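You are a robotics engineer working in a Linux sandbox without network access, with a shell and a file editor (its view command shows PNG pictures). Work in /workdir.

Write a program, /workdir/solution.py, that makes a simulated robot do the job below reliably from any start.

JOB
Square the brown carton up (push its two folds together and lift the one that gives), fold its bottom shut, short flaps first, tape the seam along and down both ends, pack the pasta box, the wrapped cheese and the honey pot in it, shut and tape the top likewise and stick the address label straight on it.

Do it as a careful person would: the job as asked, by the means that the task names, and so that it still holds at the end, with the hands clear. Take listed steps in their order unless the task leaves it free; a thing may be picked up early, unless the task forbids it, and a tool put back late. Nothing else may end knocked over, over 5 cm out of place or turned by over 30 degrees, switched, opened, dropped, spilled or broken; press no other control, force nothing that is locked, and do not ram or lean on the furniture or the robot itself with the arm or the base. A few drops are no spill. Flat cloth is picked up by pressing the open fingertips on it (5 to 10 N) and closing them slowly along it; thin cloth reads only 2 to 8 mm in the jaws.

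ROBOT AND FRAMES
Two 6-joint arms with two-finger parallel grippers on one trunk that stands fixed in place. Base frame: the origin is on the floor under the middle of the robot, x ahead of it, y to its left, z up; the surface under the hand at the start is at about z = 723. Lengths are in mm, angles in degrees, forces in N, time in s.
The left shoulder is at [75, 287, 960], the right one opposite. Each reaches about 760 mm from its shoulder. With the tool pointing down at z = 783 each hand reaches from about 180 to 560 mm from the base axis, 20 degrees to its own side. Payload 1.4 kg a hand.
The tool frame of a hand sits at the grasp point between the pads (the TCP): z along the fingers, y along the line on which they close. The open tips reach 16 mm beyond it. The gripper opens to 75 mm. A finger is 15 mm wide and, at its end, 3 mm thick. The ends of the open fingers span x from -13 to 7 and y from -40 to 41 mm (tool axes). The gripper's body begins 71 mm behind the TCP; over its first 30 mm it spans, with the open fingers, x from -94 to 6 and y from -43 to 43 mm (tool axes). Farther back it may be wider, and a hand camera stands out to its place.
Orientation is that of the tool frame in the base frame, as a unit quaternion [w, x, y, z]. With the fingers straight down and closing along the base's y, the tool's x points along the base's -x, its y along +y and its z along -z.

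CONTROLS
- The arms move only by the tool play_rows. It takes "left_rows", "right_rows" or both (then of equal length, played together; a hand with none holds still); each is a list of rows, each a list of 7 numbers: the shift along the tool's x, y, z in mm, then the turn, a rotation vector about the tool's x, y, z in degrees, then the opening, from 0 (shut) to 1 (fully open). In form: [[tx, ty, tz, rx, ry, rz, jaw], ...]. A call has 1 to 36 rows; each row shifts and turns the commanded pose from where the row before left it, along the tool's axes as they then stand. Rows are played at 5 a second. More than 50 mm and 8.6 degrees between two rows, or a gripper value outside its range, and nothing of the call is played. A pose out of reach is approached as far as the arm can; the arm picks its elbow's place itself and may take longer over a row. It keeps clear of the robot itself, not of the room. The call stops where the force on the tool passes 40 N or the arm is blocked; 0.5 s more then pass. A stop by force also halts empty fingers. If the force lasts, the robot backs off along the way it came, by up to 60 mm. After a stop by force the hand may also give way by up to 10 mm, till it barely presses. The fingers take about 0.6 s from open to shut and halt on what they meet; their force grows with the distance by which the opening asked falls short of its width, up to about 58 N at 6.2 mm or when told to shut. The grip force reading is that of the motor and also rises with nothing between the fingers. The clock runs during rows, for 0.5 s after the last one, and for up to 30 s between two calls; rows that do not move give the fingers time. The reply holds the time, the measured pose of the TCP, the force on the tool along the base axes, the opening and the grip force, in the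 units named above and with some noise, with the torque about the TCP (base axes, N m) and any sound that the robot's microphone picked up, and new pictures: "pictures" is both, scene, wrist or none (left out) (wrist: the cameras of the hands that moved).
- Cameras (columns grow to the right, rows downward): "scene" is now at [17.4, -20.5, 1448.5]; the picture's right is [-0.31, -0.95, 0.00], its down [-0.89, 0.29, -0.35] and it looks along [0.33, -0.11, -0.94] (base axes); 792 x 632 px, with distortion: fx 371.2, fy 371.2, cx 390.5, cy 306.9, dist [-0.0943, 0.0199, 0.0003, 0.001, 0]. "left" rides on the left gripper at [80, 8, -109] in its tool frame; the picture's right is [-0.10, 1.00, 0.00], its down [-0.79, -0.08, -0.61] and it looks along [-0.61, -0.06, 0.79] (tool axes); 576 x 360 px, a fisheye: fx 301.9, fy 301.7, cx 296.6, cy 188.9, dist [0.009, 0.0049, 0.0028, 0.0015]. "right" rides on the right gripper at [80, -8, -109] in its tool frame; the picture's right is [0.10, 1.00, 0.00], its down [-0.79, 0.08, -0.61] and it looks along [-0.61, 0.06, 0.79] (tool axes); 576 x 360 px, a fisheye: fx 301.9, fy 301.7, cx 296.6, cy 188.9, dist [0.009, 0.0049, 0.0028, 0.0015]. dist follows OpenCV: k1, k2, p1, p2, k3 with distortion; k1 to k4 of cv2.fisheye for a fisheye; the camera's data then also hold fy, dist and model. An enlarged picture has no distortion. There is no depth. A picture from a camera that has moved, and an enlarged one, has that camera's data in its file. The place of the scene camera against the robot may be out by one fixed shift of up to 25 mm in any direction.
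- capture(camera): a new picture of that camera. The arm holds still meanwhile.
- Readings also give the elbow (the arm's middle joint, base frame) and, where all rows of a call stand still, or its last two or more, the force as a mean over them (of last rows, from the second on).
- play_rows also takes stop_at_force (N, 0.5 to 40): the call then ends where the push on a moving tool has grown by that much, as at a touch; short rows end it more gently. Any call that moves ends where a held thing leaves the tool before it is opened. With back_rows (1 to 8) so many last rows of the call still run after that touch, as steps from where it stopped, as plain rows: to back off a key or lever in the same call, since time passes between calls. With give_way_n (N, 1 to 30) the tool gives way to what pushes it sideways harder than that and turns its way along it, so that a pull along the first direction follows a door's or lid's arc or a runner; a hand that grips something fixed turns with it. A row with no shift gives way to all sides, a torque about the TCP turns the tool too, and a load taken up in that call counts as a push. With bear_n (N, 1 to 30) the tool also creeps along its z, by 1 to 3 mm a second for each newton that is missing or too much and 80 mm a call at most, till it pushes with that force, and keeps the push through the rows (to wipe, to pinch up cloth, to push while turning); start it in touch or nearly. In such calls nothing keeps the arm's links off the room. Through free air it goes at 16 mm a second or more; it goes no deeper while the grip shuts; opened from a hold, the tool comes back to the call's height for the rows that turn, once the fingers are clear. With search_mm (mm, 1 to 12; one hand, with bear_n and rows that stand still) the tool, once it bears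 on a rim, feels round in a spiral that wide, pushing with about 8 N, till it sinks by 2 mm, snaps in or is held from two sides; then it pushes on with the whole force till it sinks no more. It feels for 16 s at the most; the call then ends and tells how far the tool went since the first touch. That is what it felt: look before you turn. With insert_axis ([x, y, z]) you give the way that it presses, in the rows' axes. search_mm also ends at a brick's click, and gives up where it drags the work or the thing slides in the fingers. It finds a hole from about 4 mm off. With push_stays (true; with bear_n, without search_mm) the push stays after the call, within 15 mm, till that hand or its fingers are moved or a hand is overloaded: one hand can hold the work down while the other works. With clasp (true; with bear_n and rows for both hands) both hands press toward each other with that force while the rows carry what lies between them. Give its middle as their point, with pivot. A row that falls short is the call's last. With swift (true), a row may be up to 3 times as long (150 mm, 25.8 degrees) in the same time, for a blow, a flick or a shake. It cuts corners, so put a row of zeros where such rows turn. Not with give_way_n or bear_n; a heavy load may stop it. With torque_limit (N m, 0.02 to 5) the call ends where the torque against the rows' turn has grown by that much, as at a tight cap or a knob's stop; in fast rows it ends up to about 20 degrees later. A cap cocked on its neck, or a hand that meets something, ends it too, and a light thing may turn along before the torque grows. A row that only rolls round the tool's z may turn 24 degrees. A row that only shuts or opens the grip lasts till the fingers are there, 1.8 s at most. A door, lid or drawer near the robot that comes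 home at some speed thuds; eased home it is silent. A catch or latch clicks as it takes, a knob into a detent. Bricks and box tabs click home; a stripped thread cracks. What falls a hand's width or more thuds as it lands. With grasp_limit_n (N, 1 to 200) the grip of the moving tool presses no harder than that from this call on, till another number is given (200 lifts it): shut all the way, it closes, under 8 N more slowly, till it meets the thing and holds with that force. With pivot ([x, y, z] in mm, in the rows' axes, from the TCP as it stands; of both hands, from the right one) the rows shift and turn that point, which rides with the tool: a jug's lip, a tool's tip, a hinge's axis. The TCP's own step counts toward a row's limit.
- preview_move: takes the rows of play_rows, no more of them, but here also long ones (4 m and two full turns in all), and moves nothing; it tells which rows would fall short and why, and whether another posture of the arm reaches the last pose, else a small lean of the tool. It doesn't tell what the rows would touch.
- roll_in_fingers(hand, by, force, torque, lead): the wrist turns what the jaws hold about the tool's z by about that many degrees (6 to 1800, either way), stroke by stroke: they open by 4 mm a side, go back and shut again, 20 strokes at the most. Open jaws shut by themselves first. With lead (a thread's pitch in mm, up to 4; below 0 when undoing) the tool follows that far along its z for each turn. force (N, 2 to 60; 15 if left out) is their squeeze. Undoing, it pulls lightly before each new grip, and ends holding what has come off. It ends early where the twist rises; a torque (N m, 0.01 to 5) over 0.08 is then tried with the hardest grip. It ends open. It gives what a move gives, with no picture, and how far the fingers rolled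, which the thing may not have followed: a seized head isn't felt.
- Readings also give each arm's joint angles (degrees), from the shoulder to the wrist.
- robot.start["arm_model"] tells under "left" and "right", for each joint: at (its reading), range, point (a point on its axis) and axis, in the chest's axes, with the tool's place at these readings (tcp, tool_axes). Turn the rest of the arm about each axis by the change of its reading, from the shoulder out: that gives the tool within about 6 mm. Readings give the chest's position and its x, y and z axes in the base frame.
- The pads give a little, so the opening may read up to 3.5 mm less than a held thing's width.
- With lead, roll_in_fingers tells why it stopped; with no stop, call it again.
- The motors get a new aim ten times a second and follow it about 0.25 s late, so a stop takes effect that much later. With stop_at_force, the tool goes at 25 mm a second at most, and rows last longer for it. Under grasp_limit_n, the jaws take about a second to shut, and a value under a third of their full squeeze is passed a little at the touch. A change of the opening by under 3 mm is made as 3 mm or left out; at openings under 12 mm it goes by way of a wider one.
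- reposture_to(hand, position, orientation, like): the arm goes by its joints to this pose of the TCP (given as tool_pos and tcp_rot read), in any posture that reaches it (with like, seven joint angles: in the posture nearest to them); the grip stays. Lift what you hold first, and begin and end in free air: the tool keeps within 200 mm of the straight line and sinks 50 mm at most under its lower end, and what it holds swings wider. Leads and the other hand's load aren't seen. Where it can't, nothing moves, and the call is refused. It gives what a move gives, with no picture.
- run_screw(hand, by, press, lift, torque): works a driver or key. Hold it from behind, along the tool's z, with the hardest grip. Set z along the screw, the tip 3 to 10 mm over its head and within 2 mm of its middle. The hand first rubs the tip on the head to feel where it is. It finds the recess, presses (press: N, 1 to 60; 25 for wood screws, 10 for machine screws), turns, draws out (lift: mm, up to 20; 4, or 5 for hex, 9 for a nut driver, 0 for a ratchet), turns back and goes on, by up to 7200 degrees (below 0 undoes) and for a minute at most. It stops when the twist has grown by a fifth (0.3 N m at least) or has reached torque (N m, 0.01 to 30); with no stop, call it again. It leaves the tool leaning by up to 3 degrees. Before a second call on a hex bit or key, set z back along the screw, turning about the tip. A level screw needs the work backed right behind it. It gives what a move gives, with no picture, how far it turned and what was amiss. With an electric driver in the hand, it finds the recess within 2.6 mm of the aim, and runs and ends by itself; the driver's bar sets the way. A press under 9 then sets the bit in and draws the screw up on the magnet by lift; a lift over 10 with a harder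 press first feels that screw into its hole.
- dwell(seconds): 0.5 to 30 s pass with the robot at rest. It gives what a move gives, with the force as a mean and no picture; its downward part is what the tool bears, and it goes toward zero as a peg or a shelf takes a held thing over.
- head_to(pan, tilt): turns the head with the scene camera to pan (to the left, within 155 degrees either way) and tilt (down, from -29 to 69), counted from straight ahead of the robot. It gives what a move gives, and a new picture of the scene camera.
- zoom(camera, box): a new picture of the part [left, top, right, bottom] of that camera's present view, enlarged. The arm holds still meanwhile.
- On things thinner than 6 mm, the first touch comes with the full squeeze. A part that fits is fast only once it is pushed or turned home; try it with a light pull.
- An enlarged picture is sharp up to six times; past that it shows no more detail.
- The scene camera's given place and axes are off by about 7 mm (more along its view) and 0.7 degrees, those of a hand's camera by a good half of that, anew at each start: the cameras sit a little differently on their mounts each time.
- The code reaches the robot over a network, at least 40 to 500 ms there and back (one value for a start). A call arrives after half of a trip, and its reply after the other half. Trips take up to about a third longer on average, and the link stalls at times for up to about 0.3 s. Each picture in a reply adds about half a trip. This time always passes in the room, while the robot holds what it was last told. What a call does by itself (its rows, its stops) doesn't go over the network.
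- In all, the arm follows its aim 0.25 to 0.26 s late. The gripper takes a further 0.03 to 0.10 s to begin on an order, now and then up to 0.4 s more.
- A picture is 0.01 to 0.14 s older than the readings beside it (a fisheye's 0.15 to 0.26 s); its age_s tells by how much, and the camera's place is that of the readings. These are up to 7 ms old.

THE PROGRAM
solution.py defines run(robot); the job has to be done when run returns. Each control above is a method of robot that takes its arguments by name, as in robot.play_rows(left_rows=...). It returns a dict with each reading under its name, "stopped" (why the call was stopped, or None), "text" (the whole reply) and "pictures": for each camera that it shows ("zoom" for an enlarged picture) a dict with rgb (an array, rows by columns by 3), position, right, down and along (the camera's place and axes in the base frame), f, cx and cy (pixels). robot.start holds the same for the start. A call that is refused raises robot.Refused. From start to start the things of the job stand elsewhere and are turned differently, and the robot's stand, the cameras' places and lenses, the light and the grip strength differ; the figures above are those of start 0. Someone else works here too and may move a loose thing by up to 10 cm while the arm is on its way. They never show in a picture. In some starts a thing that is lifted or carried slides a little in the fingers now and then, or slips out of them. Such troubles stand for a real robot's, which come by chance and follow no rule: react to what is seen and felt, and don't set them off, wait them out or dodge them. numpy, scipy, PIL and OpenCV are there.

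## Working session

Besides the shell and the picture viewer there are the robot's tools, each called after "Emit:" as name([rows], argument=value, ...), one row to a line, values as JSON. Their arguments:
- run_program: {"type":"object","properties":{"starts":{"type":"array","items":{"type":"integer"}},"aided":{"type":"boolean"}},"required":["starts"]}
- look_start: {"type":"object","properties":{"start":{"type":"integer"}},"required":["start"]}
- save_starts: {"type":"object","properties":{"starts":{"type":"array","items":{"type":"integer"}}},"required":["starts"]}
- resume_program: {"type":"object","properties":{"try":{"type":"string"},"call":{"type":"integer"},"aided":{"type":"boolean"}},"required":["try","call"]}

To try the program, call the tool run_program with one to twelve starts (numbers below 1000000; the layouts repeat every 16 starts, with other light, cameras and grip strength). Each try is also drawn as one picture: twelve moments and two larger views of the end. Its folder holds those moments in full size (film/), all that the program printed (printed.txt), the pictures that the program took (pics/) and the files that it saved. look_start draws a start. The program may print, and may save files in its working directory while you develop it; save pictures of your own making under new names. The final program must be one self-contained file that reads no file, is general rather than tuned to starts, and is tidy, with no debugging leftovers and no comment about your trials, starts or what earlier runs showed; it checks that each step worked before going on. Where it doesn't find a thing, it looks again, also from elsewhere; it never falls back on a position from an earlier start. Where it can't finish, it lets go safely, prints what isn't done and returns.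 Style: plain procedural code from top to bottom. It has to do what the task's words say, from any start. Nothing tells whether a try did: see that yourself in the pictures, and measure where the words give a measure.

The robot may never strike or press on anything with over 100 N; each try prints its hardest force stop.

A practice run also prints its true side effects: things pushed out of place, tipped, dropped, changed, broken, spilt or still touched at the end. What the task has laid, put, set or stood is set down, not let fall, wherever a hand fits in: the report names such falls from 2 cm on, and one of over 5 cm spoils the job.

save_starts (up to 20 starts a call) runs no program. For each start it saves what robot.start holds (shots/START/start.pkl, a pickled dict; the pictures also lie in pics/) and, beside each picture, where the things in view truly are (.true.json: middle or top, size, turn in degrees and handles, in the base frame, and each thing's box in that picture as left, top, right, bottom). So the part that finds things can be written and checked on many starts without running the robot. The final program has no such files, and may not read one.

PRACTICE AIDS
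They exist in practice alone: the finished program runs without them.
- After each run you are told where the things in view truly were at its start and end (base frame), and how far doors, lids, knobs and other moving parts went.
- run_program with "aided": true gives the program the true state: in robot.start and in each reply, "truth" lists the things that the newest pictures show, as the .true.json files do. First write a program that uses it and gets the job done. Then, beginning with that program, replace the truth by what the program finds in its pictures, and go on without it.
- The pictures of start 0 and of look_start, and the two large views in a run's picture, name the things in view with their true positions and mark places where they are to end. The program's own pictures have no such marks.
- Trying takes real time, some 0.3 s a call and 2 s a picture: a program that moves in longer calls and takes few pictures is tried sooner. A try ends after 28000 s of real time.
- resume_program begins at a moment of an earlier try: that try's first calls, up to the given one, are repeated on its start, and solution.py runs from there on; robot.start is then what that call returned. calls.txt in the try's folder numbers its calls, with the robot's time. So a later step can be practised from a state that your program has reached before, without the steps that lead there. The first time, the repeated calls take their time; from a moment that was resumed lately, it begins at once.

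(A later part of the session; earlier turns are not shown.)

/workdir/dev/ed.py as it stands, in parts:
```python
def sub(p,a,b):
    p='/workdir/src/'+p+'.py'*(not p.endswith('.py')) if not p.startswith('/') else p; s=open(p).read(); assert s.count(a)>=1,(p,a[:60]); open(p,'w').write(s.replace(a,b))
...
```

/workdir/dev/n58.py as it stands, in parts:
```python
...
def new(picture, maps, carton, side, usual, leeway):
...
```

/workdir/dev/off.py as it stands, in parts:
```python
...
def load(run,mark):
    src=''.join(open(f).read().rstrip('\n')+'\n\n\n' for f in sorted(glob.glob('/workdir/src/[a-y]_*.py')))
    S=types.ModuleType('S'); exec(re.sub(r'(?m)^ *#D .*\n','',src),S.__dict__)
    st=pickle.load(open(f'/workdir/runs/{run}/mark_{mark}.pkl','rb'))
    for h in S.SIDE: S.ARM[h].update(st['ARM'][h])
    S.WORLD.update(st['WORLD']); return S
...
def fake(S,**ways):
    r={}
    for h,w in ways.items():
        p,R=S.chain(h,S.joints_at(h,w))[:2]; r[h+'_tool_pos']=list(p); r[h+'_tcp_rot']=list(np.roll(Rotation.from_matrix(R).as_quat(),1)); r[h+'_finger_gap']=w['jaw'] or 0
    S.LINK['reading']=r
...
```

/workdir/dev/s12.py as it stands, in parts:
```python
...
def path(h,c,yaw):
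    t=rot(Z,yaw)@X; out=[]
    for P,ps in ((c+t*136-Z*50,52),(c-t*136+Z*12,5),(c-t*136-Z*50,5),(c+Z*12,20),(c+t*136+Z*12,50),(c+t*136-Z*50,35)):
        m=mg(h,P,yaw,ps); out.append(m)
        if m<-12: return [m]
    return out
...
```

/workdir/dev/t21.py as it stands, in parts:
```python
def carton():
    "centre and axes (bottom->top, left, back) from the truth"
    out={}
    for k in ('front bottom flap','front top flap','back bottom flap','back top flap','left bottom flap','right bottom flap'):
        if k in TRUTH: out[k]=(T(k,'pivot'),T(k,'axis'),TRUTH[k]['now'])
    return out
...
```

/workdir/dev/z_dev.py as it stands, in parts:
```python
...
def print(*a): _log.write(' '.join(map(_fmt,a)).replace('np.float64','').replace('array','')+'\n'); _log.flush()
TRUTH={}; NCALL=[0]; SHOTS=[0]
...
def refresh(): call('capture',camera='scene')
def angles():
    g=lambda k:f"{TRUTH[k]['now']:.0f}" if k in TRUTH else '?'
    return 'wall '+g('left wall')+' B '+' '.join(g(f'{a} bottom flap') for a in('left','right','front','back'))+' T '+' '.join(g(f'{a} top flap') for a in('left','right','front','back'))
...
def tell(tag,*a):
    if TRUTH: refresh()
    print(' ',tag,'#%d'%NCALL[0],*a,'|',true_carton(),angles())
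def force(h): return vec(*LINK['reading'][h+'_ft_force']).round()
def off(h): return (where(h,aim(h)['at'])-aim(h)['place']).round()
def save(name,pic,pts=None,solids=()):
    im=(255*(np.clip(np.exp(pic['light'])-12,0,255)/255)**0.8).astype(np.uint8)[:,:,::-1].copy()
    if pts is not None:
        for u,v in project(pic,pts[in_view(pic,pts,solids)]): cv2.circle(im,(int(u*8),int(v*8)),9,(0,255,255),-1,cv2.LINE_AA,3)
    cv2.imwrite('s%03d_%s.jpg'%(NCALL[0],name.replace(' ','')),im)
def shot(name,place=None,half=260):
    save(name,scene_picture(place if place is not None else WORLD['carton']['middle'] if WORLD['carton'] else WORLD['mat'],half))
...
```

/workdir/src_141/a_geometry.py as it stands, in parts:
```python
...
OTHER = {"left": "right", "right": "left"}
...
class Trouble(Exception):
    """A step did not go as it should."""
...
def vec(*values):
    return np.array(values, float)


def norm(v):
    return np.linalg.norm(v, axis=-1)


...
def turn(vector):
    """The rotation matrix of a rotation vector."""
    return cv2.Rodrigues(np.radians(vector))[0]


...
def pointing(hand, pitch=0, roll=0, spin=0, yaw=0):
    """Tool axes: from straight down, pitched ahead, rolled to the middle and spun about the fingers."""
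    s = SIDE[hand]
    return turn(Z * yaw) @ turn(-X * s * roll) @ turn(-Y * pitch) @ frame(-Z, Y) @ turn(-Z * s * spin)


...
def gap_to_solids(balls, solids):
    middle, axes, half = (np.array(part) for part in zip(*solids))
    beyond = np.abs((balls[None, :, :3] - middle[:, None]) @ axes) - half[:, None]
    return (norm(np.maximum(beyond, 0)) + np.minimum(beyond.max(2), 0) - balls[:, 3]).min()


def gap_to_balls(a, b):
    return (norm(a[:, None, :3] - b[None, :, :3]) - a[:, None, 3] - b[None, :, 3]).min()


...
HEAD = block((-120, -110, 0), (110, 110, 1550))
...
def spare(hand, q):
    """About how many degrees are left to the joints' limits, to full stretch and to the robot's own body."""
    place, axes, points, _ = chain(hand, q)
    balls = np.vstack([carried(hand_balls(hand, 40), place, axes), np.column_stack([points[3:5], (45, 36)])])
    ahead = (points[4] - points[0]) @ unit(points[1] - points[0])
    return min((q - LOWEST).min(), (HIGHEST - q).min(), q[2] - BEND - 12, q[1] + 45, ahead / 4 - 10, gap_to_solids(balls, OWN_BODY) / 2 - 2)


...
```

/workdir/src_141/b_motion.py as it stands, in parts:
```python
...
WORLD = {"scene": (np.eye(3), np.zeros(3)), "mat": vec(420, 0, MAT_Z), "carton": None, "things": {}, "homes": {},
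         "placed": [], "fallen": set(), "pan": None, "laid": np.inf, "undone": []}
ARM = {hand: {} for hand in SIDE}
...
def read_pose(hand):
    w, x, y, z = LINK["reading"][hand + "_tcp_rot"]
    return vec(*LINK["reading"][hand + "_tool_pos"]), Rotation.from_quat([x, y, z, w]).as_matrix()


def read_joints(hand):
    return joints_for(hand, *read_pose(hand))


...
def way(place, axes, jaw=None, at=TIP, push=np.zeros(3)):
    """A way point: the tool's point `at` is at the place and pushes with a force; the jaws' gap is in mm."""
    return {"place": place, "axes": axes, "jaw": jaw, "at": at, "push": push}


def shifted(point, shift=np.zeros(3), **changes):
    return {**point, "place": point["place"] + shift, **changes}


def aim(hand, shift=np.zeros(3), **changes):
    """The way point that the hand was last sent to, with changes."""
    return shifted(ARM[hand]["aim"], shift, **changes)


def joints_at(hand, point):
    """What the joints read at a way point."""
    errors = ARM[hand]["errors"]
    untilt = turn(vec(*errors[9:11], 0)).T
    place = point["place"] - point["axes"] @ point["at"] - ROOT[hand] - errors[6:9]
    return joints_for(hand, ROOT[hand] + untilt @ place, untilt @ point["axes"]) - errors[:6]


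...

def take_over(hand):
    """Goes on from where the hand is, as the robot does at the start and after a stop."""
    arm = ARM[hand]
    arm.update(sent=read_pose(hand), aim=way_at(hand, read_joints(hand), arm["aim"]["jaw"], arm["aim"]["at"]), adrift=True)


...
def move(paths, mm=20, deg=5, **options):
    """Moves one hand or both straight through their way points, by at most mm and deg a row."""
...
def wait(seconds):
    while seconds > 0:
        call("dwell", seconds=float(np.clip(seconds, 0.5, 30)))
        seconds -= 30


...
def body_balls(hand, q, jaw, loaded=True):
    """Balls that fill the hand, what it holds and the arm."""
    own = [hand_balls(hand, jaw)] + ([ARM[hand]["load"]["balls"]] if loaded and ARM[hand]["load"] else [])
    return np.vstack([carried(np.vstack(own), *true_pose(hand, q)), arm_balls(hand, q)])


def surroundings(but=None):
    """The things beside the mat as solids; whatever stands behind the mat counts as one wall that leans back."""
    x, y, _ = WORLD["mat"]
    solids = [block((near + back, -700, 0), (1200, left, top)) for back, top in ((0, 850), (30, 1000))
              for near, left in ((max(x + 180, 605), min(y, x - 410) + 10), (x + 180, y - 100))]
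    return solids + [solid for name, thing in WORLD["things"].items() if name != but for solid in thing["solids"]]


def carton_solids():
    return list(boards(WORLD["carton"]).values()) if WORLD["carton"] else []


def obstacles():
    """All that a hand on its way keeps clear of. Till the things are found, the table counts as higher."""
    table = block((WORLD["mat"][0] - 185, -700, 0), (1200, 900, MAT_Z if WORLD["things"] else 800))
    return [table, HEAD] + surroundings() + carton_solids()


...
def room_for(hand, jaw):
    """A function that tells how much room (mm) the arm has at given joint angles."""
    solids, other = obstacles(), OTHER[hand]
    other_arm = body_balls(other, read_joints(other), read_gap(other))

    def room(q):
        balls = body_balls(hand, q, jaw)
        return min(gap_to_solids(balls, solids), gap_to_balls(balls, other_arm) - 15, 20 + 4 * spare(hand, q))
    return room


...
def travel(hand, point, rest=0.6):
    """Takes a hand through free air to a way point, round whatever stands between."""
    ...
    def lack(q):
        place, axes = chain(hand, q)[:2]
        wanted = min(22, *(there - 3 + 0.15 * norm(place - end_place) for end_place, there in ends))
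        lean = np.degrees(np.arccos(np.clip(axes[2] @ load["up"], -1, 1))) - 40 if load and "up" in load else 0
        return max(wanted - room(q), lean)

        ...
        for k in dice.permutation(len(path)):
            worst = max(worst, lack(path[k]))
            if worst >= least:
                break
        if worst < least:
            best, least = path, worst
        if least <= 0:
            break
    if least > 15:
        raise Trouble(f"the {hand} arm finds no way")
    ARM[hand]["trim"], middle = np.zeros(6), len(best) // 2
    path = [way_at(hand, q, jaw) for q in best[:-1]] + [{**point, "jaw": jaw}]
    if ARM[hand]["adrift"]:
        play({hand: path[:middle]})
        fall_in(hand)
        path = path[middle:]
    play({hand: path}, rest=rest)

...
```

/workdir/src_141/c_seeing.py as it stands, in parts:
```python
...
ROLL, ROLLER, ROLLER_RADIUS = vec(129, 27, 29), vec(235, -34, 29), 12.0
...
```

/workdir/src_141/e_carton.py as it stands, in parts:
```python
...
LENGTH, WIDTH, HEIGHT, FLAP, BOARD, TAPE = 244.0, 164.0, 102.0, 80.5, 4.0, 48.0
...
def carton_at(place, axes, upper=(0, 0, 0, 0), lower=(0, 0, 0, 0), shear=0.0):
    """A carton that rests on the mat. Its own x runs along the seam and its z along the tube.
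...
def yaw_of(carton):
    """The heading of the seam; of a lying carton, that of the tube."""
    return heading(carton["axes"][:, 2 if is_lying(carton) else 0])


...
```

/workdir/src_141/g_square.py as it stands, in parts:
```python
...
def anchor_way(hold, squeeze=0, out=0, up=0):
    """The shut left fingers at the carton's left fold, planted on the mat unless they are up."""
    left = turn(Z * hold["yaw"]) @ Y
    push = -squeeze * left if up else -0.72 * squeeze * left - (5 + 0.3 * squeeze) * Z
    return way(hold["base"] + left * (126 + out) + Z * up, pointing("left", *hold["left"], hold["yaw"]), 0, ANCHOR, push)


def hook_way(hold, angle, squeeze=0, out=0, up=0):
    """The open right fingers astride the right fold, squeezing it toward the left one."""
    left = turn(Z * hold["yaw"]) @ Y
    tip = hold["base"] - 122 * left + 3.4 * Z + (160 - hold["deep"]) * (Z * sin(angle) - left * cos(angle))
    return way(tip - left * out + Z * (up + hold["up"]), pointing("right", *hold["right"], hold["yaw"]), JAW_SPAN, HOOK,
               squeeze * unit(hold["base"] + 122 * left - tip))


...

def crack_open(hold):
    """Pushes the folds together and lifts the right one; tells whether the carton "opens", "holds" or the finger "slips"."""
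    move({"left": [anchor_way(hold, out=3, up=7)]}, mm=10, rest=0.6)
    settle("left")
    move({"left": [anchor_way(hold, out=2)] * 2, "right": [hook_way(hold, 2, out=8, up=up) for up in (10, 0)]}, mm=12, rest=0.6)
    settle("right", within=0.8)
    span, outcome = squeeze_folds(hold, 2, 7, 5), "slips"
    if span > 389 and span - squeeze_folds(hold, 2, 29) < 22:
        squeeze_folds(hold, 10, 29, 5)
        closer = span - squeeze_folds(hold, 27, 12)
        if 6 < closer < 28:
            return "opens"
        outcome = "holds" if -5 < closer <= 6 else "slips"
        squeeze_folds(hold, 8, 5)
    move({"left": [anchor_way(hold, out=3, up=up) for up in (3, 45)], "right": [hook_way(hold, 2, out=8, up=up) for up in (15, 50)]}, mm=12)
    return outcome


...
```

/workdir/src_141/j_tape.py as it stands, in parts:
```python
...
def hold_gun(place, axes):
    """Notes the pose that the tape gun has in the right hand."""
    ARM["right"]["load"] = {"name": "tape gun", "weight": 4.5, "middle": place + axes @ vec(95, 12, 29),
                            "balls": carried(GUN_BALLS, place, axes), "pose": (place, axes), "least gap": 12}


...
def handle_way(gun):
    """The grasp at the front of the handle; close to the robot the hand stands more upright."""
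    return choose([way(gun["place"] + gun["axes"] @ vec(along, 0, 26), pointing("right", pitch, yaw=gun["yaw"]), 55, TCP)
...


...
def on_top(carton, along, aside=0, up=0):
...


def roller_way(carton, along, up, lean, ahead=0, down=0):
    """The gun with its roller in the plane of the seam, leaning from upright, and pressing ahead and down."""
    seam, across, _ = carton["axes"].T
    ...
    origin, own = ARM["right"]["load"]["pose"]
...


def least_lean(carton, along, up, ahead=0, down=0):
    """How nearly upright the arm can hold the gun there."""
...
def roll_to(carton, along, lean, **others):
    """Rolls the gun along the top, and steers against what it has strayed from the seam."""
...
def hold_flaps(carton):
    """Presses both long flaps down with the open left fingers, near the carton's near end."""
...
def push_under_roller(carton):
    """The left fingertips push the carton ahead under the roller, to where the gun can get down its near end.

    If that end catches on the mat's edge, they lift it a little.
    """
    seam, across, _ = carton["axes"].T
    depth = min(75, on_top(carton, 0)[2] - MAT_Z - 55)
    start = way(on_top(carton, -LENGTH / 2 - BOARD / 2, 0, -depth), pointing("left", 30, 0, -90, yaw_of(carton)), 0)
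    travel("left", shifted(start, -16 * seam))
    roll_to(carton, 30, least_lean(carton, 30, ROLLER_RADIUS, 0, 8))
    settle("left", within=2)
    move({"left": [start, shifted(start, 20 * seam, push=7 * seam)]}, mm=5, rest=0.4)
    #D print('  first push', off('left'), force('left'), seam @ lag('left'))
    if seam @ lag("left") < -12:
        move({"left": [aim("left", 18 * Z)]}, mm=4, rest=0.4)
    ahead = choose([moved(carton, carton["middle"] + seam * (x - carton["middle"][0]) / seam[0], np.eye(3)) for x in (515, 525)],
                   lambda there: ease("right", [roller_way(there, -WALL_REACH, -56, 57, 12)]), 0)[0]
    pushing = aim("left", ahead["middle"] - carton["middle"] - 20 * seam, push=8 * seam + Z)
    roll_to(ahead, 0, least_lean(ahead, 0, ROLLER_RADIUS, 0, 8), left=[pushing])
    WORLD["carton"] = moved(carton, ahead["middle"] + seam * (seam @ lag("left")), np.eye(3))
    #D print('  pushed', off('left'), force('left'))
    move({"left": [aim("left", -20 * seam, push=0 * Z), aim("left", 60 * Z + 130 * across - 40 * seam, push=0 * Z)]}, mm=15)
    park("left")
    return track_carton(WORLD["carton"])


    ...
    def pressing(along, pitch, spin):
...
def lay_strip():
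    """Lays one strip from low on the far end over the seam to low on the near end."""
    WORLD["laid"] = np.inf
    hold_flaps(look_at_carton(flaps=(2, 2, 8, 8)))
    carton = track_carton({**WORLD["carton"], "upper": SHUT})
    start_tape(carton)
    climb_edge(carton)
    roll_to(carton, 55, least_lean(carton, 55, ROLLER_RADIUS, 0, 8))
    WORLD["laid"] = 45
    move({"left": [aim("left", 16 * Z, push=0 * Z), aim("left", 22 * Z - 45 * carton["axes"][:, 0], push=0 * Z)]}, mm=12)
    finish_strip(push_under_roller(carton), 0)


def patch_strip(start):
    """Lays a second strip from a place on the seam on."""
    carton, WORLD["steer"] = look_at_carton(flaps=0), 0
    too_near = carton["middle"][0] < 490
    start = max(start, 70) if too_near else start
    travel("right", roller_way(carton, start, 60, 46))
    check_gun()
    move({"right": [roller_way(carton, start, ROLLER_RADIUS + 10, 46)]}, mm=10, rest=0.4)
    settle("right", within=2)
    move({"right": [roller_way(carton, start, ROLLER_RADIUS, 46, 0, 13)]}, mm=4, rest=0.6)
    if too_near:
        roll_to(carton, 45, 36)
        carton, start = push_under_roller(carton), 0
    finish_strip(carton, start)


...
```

View /workdir/pics/m.png

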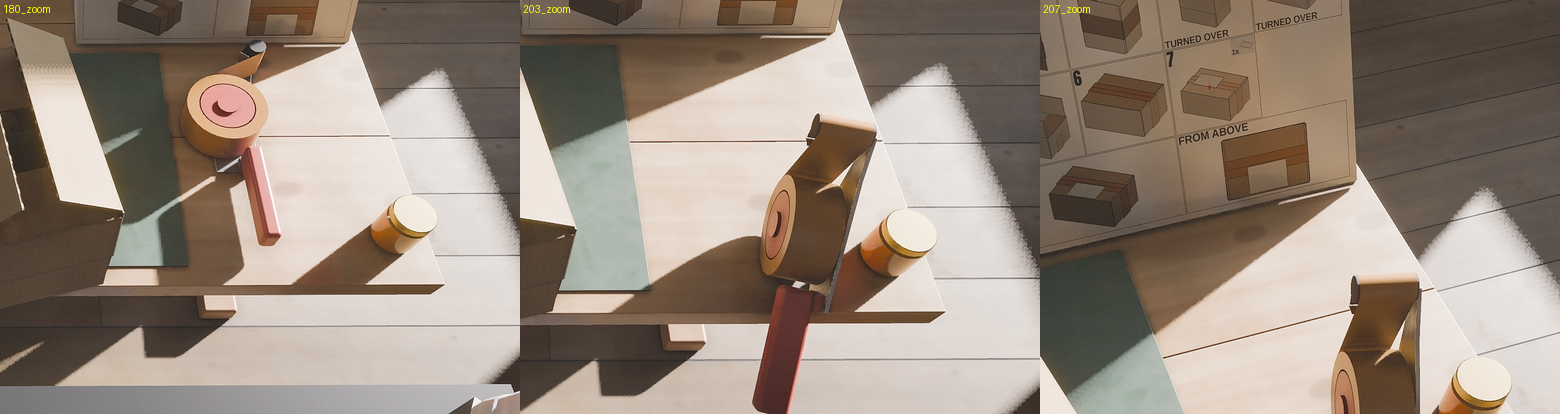

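```bash
cd /workdir; grep -n "obstacles()\|room_for(\|room(" src/*.py | grep -v "^src/g_square\|camera_room"; cat dev/ed.py; cat > /tmp/r3.py <<'E'
import sys,time; sys.path.insert(0,'dev')
from off import *
for run in ('138_start17','138_start18','138_start19'):
  S=load(run,'fold_bottom')
  c0=S.WORLD['carton']; gun=S.WORLD['things']['tape gun']
  g=S.handle_way(gun); S.hold_gun(g['axes'].T@(gun['place']-g['place']),g['axes'].T@gun['axes']); S.WORLD['steer']=0; S.WORLD['things'].pop('tape gun')
  got=[]
  S.play=lambda paths,**k: got.append(paths['left'])
  for z in (854.5,776):
   for x,y,yaw in [(403,20,13),(400,-25,9),(420,28,15)]:
    c={**S.carton_at(S.vec(x,y,z),S.turn(S.Z*yaw),S.SHUT,c0['lower'] if z>800 else S.SHUT),'middle':S.vec(x,y,z)}; S.WORLD['carton']=c; seam=c['axes'][:,0]
    st=S.way(S.on_top(c,-S.LENGTH/2-S.BOARD/2,0,-min(75,S.on_top(c,0)[2]-S.MAT_Z-55)),S.pointing('left',30,0,-90,yaw),0)
    over=S.way(S.on_top(c,-140,0,22),S.pointing('left',30,0,0,yaw),44,S.vec(7,0,16))
    park=S.way(S.vec(330,520,1000),S.pointing('left',10,yaw=35),0)
    out=[]
    for a in (over,park):
        fake(S,right=S.roller_way(c,55,12,18),left=a); S.ARM['left'].update(aim=a,adrift=False); t=time.time()
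        try:
            S.travel('left',S.shifted(st,-16*seam)); B=[S.body_balls('left',S.joints_at('left',p),p['jaw']) for p in got[-1]]
            o=S.body_balls('right',S.read_joints('right'),0)
            out+=['n%d carton %.0f end %.0f head %.0f other %.0f %.1fs |'%(len(B),min(S.gap_to_solids(b,S.carton_solids()) for b in B),S.gap_to_solids(B[-1],S.carton_solids()),min(S.gap_to_solids(b,[S.HEAD]) for b in B),min(S.gap_to_balls(b,o) for b in B),time.time()-t)]
        except S.Trouble as e: out+=['NO WAY |']
    print(x,y,z,*out)
E
python3 /tmp/r3.py
```

```text
src/b_motion.py:233:def obstacles():
src/b_motion.py:261:def room_for(hand, jaw):
src/b_motion.py:263:    solids, other = obstacles(), OTHER[hand]
src/b_motion.py:266:    def room(q):
src/b_motion.py:287:    room = room_for(hand, max(jaw, read_gap(hand)))
src/b_motion.py:288:    ends = [(chain(hand, q)[0], room(q)) for q in (start, end)]
src/b_motion.py:295:        return max(wanted - room(q), lean)
src/d_calibrate.py:53:    room, best, most = room_for(hand, JAW_SPAN), None, 40
src/d_calibrate.py:58:            if room(q) > 30:
src/j_tape.py:197:    room = room_for("left", 0)
src/j_tape.py:199:                    lambda c: room(joints_at("left", shifted(pressing(*c), 35 * Z))), 25)[0]
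src/n_label.py:23:        solids = surroundings(but="label") + carton_solids() + obstacles()[:1]
def sub(p,a,b):
    p='/workdir/src/'+p+'.py'*(not p.endswith('.py')) if not p.startswith('/') else p; s=open(p).read(); assert s.count(a)>=1,(p,a[:60]); open(p,'w').write(s.replace(a,b))
def between(p,a,b,new):
    p='/workdir/src/'+p+'.py'*(not p.endswith('.py')) if not p.startswith('/') else p; s=open(p).read(); i=s.index(a); j=s.index(b,i) if b else len(s); open(p,'w').write(s[:i]+new+s[j:])
403 20 854.5 n19 carton 12 end 12 head -21 other 105 0.0s | n35 carton 8 end 12 head -21 other 52 0.4s |
400 -25 854.5 n19 carton 12 end 12 head -26 other 88 0.0s | n28 carton -11 end 12 head -26 other 58 0.3s |
420 28 854.5 n19 carton 12 end 12 head -10 other 99 0.0s | n35 carton 10 end 12 head -10 other 57 0.4s |
403 20 776 n19 carton 12 end 12 head -26 other 104 0.0s | n27 carton -8 end 12 head -26 other 35 0.3s |
400 -25 776 n19 carton 12 end 12 head -36 other 100 0.0s | n28 carton -12 end 12 head -36 other 6 0.1s |
420 28 776 n19 carton 12 end 12 head -19 other 104 0.0s | n27 carton -7 end 12 head -19 other 39 0.3s |
403 20 854.5 n19 carton 12 end 12 head -21 other 104 0.0s | n35 carton 7 end 12 head -21 other 50 0.4s |
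400 -25 854.5 n19 carton 12 end 12 head -26 other 87 0.0s | n28 carton -10 end 12 head -26 other 31 0.5s |
420 28 854.5 n19 carton 12 end 12 head -10 other 98 0.0s | n35 carton 9 end 12 head -10 other 56 0.4s |
403 20 776 n19 carton 12 end 12 head -26 other 104 0.0s | n27 carton -8 end 12 head -26 other 32 0.3s |
400 -25 776 n19 carton 12 end 12 head -36 other 98 0.0s | n27 carton -11 end 12 head -36 other 13 0.4s |
420 28 776 n19 carton 12 end 12 head -19 other 104 0.0s | n27 carton -7 end 12 head -19 other 37 0.3s |
403 20 854.5 n19 carton 12 end 12 head -16 other 102 0.0s | n35 carton 9 end 12 head -16 other 48 0.4s |
400 -25 854.5 n19 carton 12 end 12 head -24 other 97 0.0s | n28 carton -11 end 12 head -24 other 53 0.3s |
420 28 854.5 n19 carton 12 end 12 head -5 other 101 0.0s | n67 carton 9 end 12 head -5 other 77 1.4s |
403 20 776 n19 carton 12 end 12 head -22 other 103 0.0s | n27 carton -8 end 12 head -22 other 32 0.3s |
400 -25 776 n19 carton 12 end 12 head -31 other 102 0.0s | n28 carton -7 end 12 head -31 other 15 0.4s |
420 28 776 n19 carton 12 end 12 head -14 other 103 0.0s | n35 carton 12 end 12 head -14 other 33 0.3s |
```

```bash
cd /workdir; ls runs/104_start32 | grep -n "s4[0-9][0-9]\|s5[0-9][0-9]" | tr '\n' ' '; echo; ls runs/104_start38/*.jpg | tail -8; ls runs/102_start12/*.jpg | tail -6;  python3 - <<'E'
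from PIL import Image
import glob
fs=['/workdir/runs/104_start38/s339_fail.jpg','/workdir/runs/102_start12/s629_fail.jpg','/workdir/runs/104_start32/s510_fail.jpg','/workdir/runs/141_start228/pics/279_zoom.png','/workdir/runs/141_start228/pics/278_scene.png']+glob.glob('/workdir/runs/104_start38/film/*')[-1:]
o=Image.new('RGB',(1560,830))
for i,f in enumerate(fs): o.paste(Image.open(f).convert('RGB').resize((520,415)),(i%3*520,i//3*415))
o.save('/workdir/pics/m.png'); print(fs)
E
```

```text
137:s403_carton.jpg 138:s422_carton.jpg 139:s434_carton.jpg 140:s449_carton.jpg 141:s454_tapegun.jpg 142:s459_inhand.jpg 143:s462_inhand.jpg 144:s465_carton.jpg 145:s474_inhand.jpg 146:s477_fail.jpg 147:s499_carton.jpg 148:s510_fail.jpg 149:s531_carton.jpg 150:s535_tapegun.jpg 151:s540_inhand.jpg 152:s543_inhand.jpg 153:s546_carton.jpg 154:s554_inhand.jpg 
runs/104_start38/s298_tape.jpg
runs/104_start38/s309_fail.jpg
runs/104_start38/s312_carton.jpg
runs/104_start38/s313_tape.jpg
runs/104_start38/s324_fail.jpg
runs/104_start38/s327_carton.jpg
runs/104_start38/s328_tape.jpg
runs/104_start38/s339_fail.jpg
runs/102_start12/s602_carton.jpg
runs/102_start12/s603_tape.jpg
runs/102_start12/s614_fail.jpg
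runs/102_start12/s617_carton.jpg
runs/102_start12/s618_tape.jpg
runs/102_start12/s629_fail.jpg
['/workdir/runs/104_start38/s339_fail.jpg', '/workdir/runs/102_start12/s629_fail.jpg', '/workdir/runs/104_start32/s510_fail.jpg', '/workdir/runs/141_start228/pics/279_zoom.png', '/workdir/runs/141_start228/pics/278_scene.png']
```

View /workdir/pics/m.png

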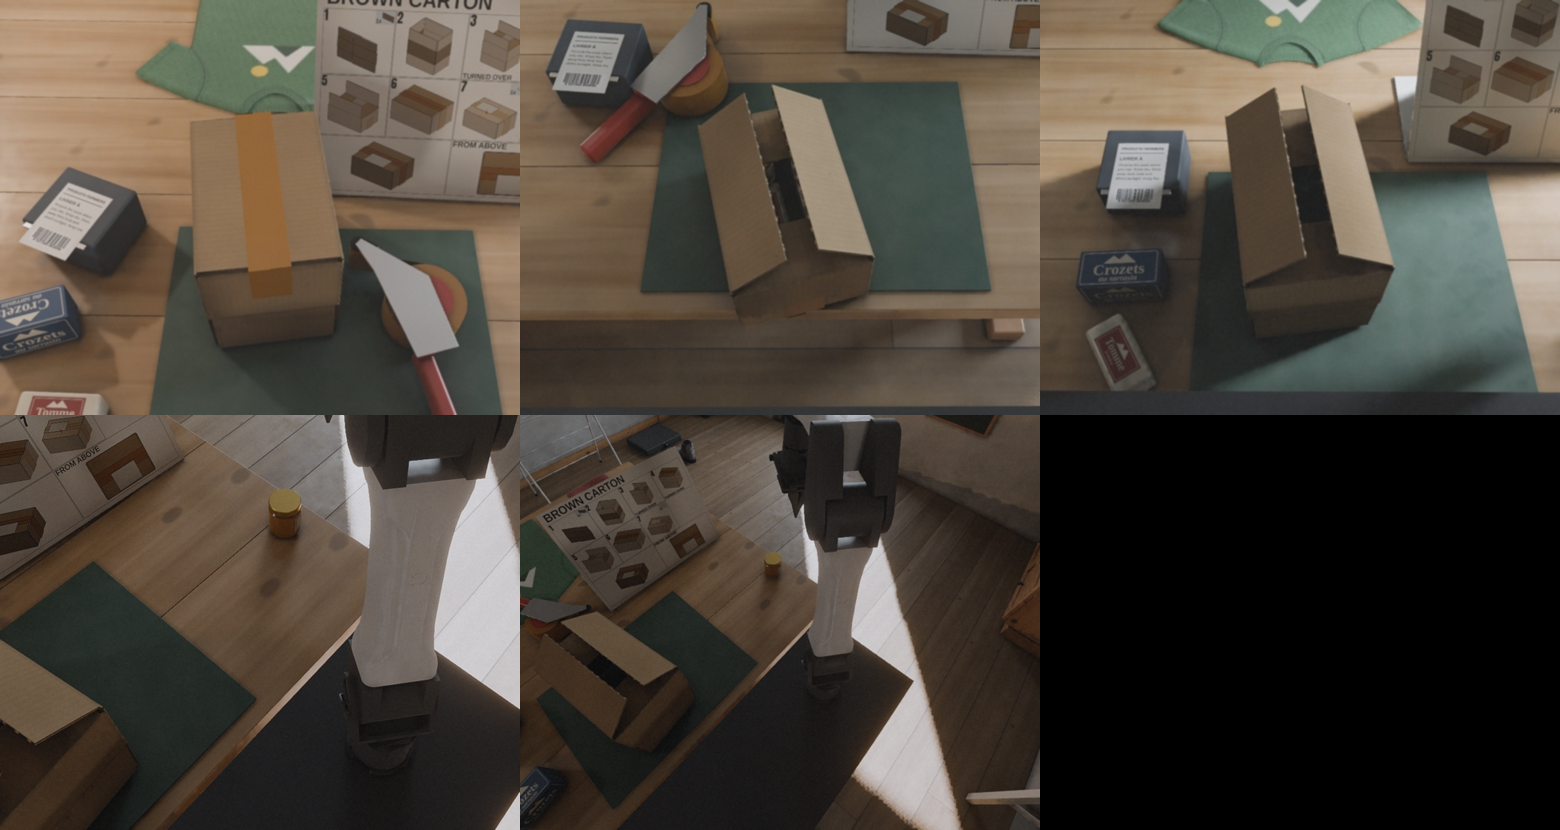

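```bash
cd /workdir; python3 - <<'E'
exec(open('dev/ed.py').read())
sub('b_motion','return [table, HEAD] + surroundings()','return [table] + surroundings()')
sub('b_motion','''    """A function that tells how much room (mm) the arm has at given joint angles."""''','''    """A function that tells how much room (mm) the arm has at given joint angles: from the things, and from the robot too."""''')
sub('b_motion','''        return min(gap_to_solids(balls, solids), gap_to_balls(balls, other_arm) - 15, 20 + 4 * spare(hand, q))
''','''        own = min(gap_to_solids(balls, [HEAD]), gap_to_balls(balls, other_arm) - 15, 20 + 4 * spare(hand, q))
        return np.minimum(gap_to_solids(balls, solids), (np.inf, own))
''')
sub('b_motion','''        wanted = min(22, *(there - 3 + 0.15 * norm(place - end_place) for end_place, there in ends))
''','''        wanted = np.min([there - 3 + 0.15 * norm(place - end_place) for end_place, there in ends], 0).clip(max=22)
''')
sub('b_motion','return max(wanted - room(q), lean)','return max(*(wanted - room(q)), lean)')
sub('b_motion','''    if least > 15:
''','''    #D if least > 3: print('  route', hand, 'lack', round(least), len(best), [there.round() for _, there in ends])
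    if least > 15 - min(0, *(there[1] for _, there in ends)) / 2:
''')
sub('b_motion','''                take_over(hand)
        for hand, _, mm''','''                take_over(hand)
                ARM[OTHER[hand]]["adrift"] = True
        for hand, _, mm''')
sub('d_calibrate','if room(q) > 30:','if room(q).min() > 30:')
sub('j_tape','room(joints_at("left", shifted(pressing(*c), 35 * Z))), 25)','room(joints_at("left", shifted(pressing(*c), 35 * Z))).min(), 25)')
E
sed -n 48,64p src/d_calibrate.py; python3 /tmp/r3.py
```

```text
    raise Trouble("the mat with the flat carton is not to be seen")


def measuring_pose(hand, camera, edges, pitch, roll, spin, height):
    """Of the safe places for a hand held thus, the one from which its camera sees most of the edges."""
    room, best, most = room_for(hand, JAW_SPAN), None, 40
    for x in range(260, 561, 50):
        for y in range(-40, 321, 60):
            point = way(vec(x, y * SIDE[hand], height), pointing(hand, pitch, roll, spin), JAW_SPAN)
            q = joints_at(hand, point)
            if room(q).min() > 30:
                eye, axes = hand_camera({**camera, "joints": q}, ARM[hand]["errors"])
                view = {**camera, "eye": eye, "axes": axes, "robot": body_balls(hand, q, JAW_SPAN)[3:]}
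                worth = (in_view(view, edges[0], edges[2]) * np.minimum(1, 300 / norm(edges[0] - eye)) ** 2).sum()
                if worth > most:
                    best, most = point, worth
    return best
403 20 854.5 n19 carton 12 end 12 head -21 other 105 0.0s | n44 carton 12 end 12 head -21 other 45 2.1s |
400 -25 854.5 n19 carton 12 end 12 head -26 other 88 0.0s | n73 carton 12 end 12 head -26 other 64 2.8s |
420 28 854.5 n19 carton 12 end 12 head -10 other 99 0.0s | n65 carton 11 end 12 head -10 other 55 2.2s |
403 20 776 n19 carton 12 end 12 head -26 other 104 0.0s | n35 carton 11 end 12 head -26 other 31 2.2s |
400 -25 776 n19 carton 12 end 12 head -36 other 100 0.0s | n39 carton 9 end 12 head -36 other 28 2.5s |
420 28 776 n19 carton 12 end 12 head -19 other 104 0.0s | n35 carton 11 end 12 head -19 other 36 2.2s |
403 20 854.5 n19 carton 12 end 12 head -21 other 104 0.0s | n51 carton 12 end 12 head -21 other 43 2.2s |
400 -25 854.5 n19 carton 12 end 12 head -26 other 87 0.0s | n72 carton 12 end 12 head -26 other 63 2.6s |
420 28 854.5 n19 carton 12 end 12 head -10 other 98 0.0s | n65 carton 11 end 12 head -10 other 55 2.3s |
403 20 776 n19 carton 12 end 12 head -26 other 104 0.0s | n35 carton 11 end 12 head -26 other 29 2.3s |
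400 -25 776 n19 carton 12 end 12 head -36 other 98 0.0s | n39 carton 8 end 12 head -36 other 26 2.7s |
420 28 776 n19 carton 12 end 12 head -19 other 104 0.0s | n35 carton 11 end 12 head -19 other 34 2.2s |
403 20 854.5 n19 carton 12 end 12 head -16 other 102 0.0s | n51 carton 12 end 12 head -16 other 47 2.3s |
400 -25 854.5 n19 carton 12 end 12 head -24 other 97 0.0s | n41 carton 12 end 12 head -24 other 20 2.7s |
420 28 854.5 n19 carton 12 end 12 head -5 other 101 0.0s | n65 carton 11 end 12 head -6 other 56 2.5s |
403 20 776 n19 carton 12 end 12 head -22 other 103 0.0s | n38 carton 12 end 12 head -22 other 25 2.3s |
400 -25 776 n19 carton 12 end 12 head -31 other 102 0.0s | n39 carton 9 end 12 head -31 other 23 2.6s |
420 28 776 n19 carton 12 end 12 head -14 other 103 0.0s | n35 carton 12 end 12 head -14 other 33 2.0s |
```

```bash
cd /workdir; python3 - <<'E'
exec(open('dev/ed.py').read())
sub('g_square','''def crack_open(hold):
''','''def leave_folds(hold):
    """Takes the fingers off the folds. The left fold may be caught on its fingers, so the right hand holds the carton down meanwhile."""
    over = hook_way(hold, 2, out=-40, up=18)
    move({"left": [anchor_way(hold)] * 3, "right": [hook_way(hold, 2, out=8, up=18), over, shifted(over, -18 * Z, push=-12 * Z)]}, mm=10)
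    #D tell('pinned', off('left'), off('right'), force('left'), force('right'))
    move({"left": [anchor_way(hold, out=8, up=3), anchor_way(hold, out=25, up=70)]}, mm=10, rest=0.4)
    #D tell('left out', off('left'), off('right'), force('left'), force('right')); shot('out', WORLD['mat'])
    move({"right": [over, hook_way(hold, 2, out=8, up=50)]}, mm=12)


def crack_open(hold):
''')
sub('g_square','''    move({"left": [anchor_way(hold, out=3, up=up) for up in (3, 45)], "right": [hook_way(hold, 2, out=8, up=up) for up in (15, 50)]}, mm=12)
''','''    leave_folds(hold)
''')
sub('j_tape','''    start = way(on_top(carton, -LENGTH / 2 - BOARD / 2, 0, -depth), pointing("left", 30, 0, -90, yaw_of(carton)), 0)
''','''    start = way(on_top(carton, -LENGTH / 2 - BOARD / 2, 0, -depth), pointing("left", 30, 0, -90, yaw_of(carton)), 0)
    move({"left": [aim("left", 16 * Z, push=0 * Z), aim("left", 22 * Z - 45 * seam, push=0 * Z)]}, mm=12)
''')
sub('j_tape','''    WORLD["laid"] = 45
    move({"left": [aim("left", 16 * Z, push=0 * Z), aim("left", 22 * Z - 45 * carton["axes"][:, 0], push=0 * Z)]}, mm=12)
''','''    WORLD["laid"] = 45
''')
sub('j_tape','''    """The left fingertips push the carton ahead under the roller, to where the gun can get down its near end.''','''    """The left fingertips leave the flaps and push the carton ahead under the roller, to where the gun can get down its near end.''')
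sub('j_tape','start = max(start, 70) if too_near','start = max(start, 85) if too_near')
sub('j_tape','''        roll_to(carton, 45, 36)
''','''        roll_to(carton, 55, least_lean(carton, 55, ROLLER_RADIUS, 0, 8))
        hold_flaps(carton)
''')
open('dev/xi.py','w').write('''
# forced overload
_push=push_under_roller; ONCE=[1]
def push_under_roller(c):
    if ONCE:
        ONCE.pop(); print('BEFORE',off('right'),force('right'),ARM['right']['sent'][0]-read_pose('right')[0])
        try: move({'left':[aim('left',-130*Z)]},mm=10)
        finally: wait(1); print('AFTER',off('right'),force('right'))
        raise Trouble('injected')
    return _push(c)
_put=put_back
def put_back(h):
    _put(h); refresh(); e=TRUTH.get('red tape gun'); print('PUT',e and vec(*e['handles'][0])-WORLD['homes']['tape gun']['place'])
''')
E
python3 dev/mk.py last=tape_bottom with=xi
```

```text
(no output)
```

Emit:
run_program(starts=[500013,500014,225], aided=true)

```text
start 500013: the program ran to its end; ended at 781 s after 359 calls; force stops 1, the hardest at 56 N; side effects: none; picture: runs/143_start500013/film.png
truly, at the start (base frame, mm): brown carton middle [455.0, 65.0, 725.0], turned -90.0 degrees; pasta box middle [471.0, 286.0, 750.0], turned 88.0 degrees; brown carton inside top [410.0, 65.0, 806.0], turned -90.0 degrees; wrapped cheese middle [341.0, 289.0, 740.0], turned 23.0 degrees; honey pot middle [375.0, -431.0, 751.0], turned 39.0 degrees; address label middle [580.0, 300.0, 795.0], turned -90.0 degrees; brown carton back bottom flap middle [364.0, -95.0, 734.0], turned to 0.0 degrees (shut 90.0, open 0.0); brown carton front bottom flap middle [364.0, 65.0, 725.0], turned to 0.0 degrees (shut 90.0, open 0.0); brown carton left bottom flap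 middle [368.0, 105.0, 731.0], turned to 0.0 degrees (shut 90.0, open 0.0); brown carton back wall middle [455.0, -95.0, 734.0], turned to 178.0 degrees (shut 90.0, open 0.0); brown carton left wall middle [455.0, 105.0, 731.0], turned to 2.0 degrees (shut 90.0, open 0.0); brown carton back top flap middle [546.0, -95.0, 734.0], turned to 0.0 degrees (shut 90.0, open 0.0); brown carton front top flap middle [546.0, 65.0, 725.0], turned to 0.0 degrees (shut 90.0, open 0.0); brown carton left top flap middle [542.0, 105.0, 731.0], turned to 0.0 degrees (shut 90.0, open 0.0); red tape gun middle [458.0, -320.0, 749.0], turned 0.0 degrees
truly, at the end (base frame, mm): brown carton middle [497.0, 135.0, 854.0], turned -164.0 degrees; pasta box middle [471.0, 286.0, 750.0], turned 88.0 degrees; brown carton inside top [520.0, 57.0, 899.0], turned -164.0 degrees; wrapped cheese middle [341.0, 289.0, 740.0], turned 23.0 degrees; honey pot middle [375.0, -431.0, 751.0], turned 39.0 degrees; address label middle [580.0, 300.0, 795.0], turned -90.0 degrees; red tape gun middle [464.0, -322.0, 749.0], turned 0.0 degrees; label feeder middle [606.0, 300.0, 757.0], turned -90.0 degrees
truly, parts that move: brown carton back bottom flap turns from 90 (shut) to 0 (open) degrees: 0 at the start, -5 to 91 on the way, 90.9 at the end; brown carton front bottom flap turns from 90 (shut) to 0 (open) degrees: 0 at the start, 0 to 91.4 on the way, 91.2 at the end; brown carton left bottom flap turns from 90 (shut) to 0 (open) degrees: 0 at the start, -1.5 to 162.4 on the way, 107.6 at the end; brown carton back wall turns from 90 (shut) to 0 (open) degrees: 178 at the start, 45 to 178 on the way, 90.7 at the end; brown carton left wall turns from 90 (shut) to 0 (open) degrees: 2 at the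 start, 2 to 135 on the way, 89.3 at the end; brown carton back top flap turns from 90 (shut) to 0 (open) degrees: 0 at the start, -0.9 to 5.2 on the way, 0.9 at the end; brown carton front top flap turns from 90 (shut) to 0 (open) degrees: 0 at the start, -3.7 to 3.8 on the way, 0.8 at the end; brown carton left top flap turns from 90 (shut) to 0 (open) degrees: 0 at the start, 0 to 0 on the way, -0 at the end

start 500014: the program ran to its end; ended at 1011 s after 394 calls; force stops 1, the hardest at 60 N; side effects: none; picture: runs/143_start500014/film.png
truly, at the start (base frame, mm): brown carton middle [405.0, 65.0, 725.0], turned -90.0 degrees; pasta box middle [424.0, 338.0, 750.0], turned 160.0 degrees; brown carton inside top [360.0, 65.0, 806.0], turned -90.0 degrees; wrapped cheese middle [283.0, 407.0, 740.0], turned 38.0 degrees; honey pot middle [325.0, -448.0, 751.0], turned -25.0 degrees; address label middle [530.0, 300.0, 795.0], turned -90.0 degrees; brown carton back bottom flap middle [314.0, -95.0, 734.0], turned to 0.0 degrees (shut 90.0, open 0.0); brown carton back wall middle [405.0, -95.0, 734.0], turned to 178.0 degrees (shut 90.0, open 0.0); brown carton front bottom flap middle [314.0, 65.0, 725.0], turned to 0.0 degrees (shut 90.0, open 0.0); brown carton left bottom flap middle [318.0, 105.0, 731.0], turned to 0.0 degrees (shut 90.0, open 0.0); brown carton left wall middle [405.0, 105.0, 731.0], turned to 2.0 degrees (shut 90.0, open 0.0); brown carton back top flap middle [496.0, -95.0, 734.0], turned to 0.0 degrees (shut 90.0, open 0.0); brown carton left top flap middle [492.0, 105.0, 731.0], turned to 0.0 degrees (shut 90.0, open 0.0); brown carton front top flap middle [496.0, 65.0, 725.0], turned to 0.0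 degrees (shut 90.0, open 0.0); label feeder middle [556.0, 300.0, 757.0], turned -90.0 degrees; red tape gun middle [408.0, -320.0, 749.0], turned 0.0 degrees
truly, at the end (base frame, mm): brown carton middle [505.0, 133.0, 854.0], turned -165.0 degrees; pasta box middle [424.0, 338.0, 750.0], turned 160.0 degrees; brown carton inside top [526.0, 54.0, 899.0], turned -165.0 degrees; honey pot middle [325.0, -448.0, 751.0], turned -25.0 degrees; address label middle [530.0, 300.0, 795.0], turned -90.0 degrees; red tape gun middle [417.0, -323.0, 749.0], turned 1.0 degrees; label feeder middle [556.0, 300.0, 757.0], turned -90.0 degrees
truly, parts that move: brown carton back bottom flap turns from 90 (shut) to 0 (open) degrees: 0 at the start, -2.3 to 90.7 on the way, 90.6 at the end; brown carton back wall turns from 90 (shut) to 0 (open) degrees: 178 at the start, 45 to 178 on the way, 91.1 at the end; brown carton front bottom flap turns from 90 (shut) to 0 (open) degrees: 0 at the start, 0 to 91 on the way, 90.9 at the end; brown carton left bottom flap turns from 90 (shut) to 0 (open) degrees: 0 at the start, -0.7 to 160.3 on the way, 103.6 at the end; brown carton left wall turns from 90 (shut) to 0 (open) degrees: 2 at the start, 2 to 135 on the way, 88.9 at the end; brown carton back top flap turns from 90 (shut) to 0 (open) degrees: 0 at the start, -0.7 to 5.8 on the way, 0.8 at the end; brown carton left top flap turns from 90 (shut) to 0 (open) degrees: 0 at the start, 0 to 0 on the way, 0 at the end; brown carton front top flap turns from 90 (shut) to 0 (open) degrees: 0 at the start, -4.6 to 3.8 on the way, 1.1 at the end

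start 225: the program ran to its end; ended at 390 s after 229 calls; force stops 1, the hardest at 40 N; side effects: none; picture: runs/143_start225/film.png
truly, at the start (base frame, mm): brown carton middle [347.0, -33.0, 725.0], turned -71.0 degrees; pasta box middle [466.0, 378.0, 750.0], turned -25.0 degrees; brown carton inside top [305.0, -48.0, 806.0], turned -71.0 degrees; wrapped cheese middle [313.0, 285.0, 740.0], turned -74.0 degrees; honey pot middle [277.0, -519.0, 751.0], turned 102.0 degrees; address label middle [634.0, 184.0, 795.0], turned -87.0 degrees; brown carton back bottom flap middle [314.0, -214.0, 734.0], turned to 0.0 degrees (shut 90.0, open 0.0); brown carton back wall middle [400.0, -184.0, 734.0], turned to 178.0 degrees (shut 90.0, open 0.0); brown carton front bottom flap middle [261.0, -63.0, 725.0], turned to 0.0 degrees (shut 90.0, open 0.0); brown carton left bottom flap middle [251.0, -24.0, 731.0], turned to 0.0 degrees (shut 90.0, open 0.0); brown carton left wall middle [334.0, 5.0, 731.0], turned to 2.0 degrees (shut 90.0, open 0.0); brown carton back top flap middle [486.0, -154.0, 734.0], turned to 0.0 degrees (shut 90.0, open 0.0); brown carton front top flap middle [433.0, -3.0, 725.0], turned to 0.0 degrees (shut 90.0, open 0.0); brown carton left top flap middle [416.0, 34.0, 731.0], turned to 0.0 degrees (shut 90.0, open 0.0); red tape gun middle [406.0, -376.0, 749.0], turned 0.0 degrees
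truly, at the end (base frame, mm): brown carton middle [325.0, -18.0, 725.0], turned -62.0 degrees; pasta box middle [466.0, 378.0, 750.0], turned -25.0 degrees; brown carton inside top [285.0, -39.0, 806.0], turned -62.0 degrees; wrapped cheese middle [313.0, 285.0, 740.0], turned -74.0 degrees; honey pot middle [277.0, -519.0, 751.0], turned 102.0 degrees; address label middle [634.0, 184.0, 795.0], turned -87.0 degrees; red tape gun middle [406.0, -376.0, 749.0], turned 0.0 degrees; brown carton right bottom flap middle [343.0, -235.0, 728.0], turned to 0.3 degrees (shut 90.0, open 0.0); brown carton back bottom flap middle [320.0, -202.0, 734.0], turned to -0.2 degrees (shut 90.0, open 0.0); brown carton right wall middle [420.0, -194.0, 728.0], turned to 2.0 degrees (shut 90.0, open 0.0)
truly, parts that move: brown carton back bottom flap turns from 90 (shut) to 0 (open) degrees: 0 at the start, -0.2 to 0 on the way, -0.2 at the end; brown carton back wall turns from 90 (shut) to 0 (open) degrees: 178 at the start, 177.2 to 178 on the way, 178 at the end; brown carton front bottom flap turns from 90 (shut) to 0 (open) degrees: 0 at the start, 0 to 0 on the way, 0 at the end; brown carton left bottom flap turns from 90 (shut) to 0 (open) degrees: 0 at the start, 0 to 0.1 on the way, 0.1 at the end; brown carton left wall turns from 90 (shut) to 0 (open) degrees: 2 at the start, 2 to 2.8 on the way, 2 at the end; brown carton back top flap turns from 90 (shut) to 0 (open) degrees: 0 at the start, -0.1 to 0 on the way, -0.1 at the end; brown carton front top flap turns from 90 (shut) to 0 (open) degrees: 0 at the start, 0 to 0.7 on the way, 0.7 at the end; brown carton left top flap turns from 90 (shut) to 0 (open) degrees: 0 at the start, -0.3 to 0 on the way, -0.3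 at the end
```

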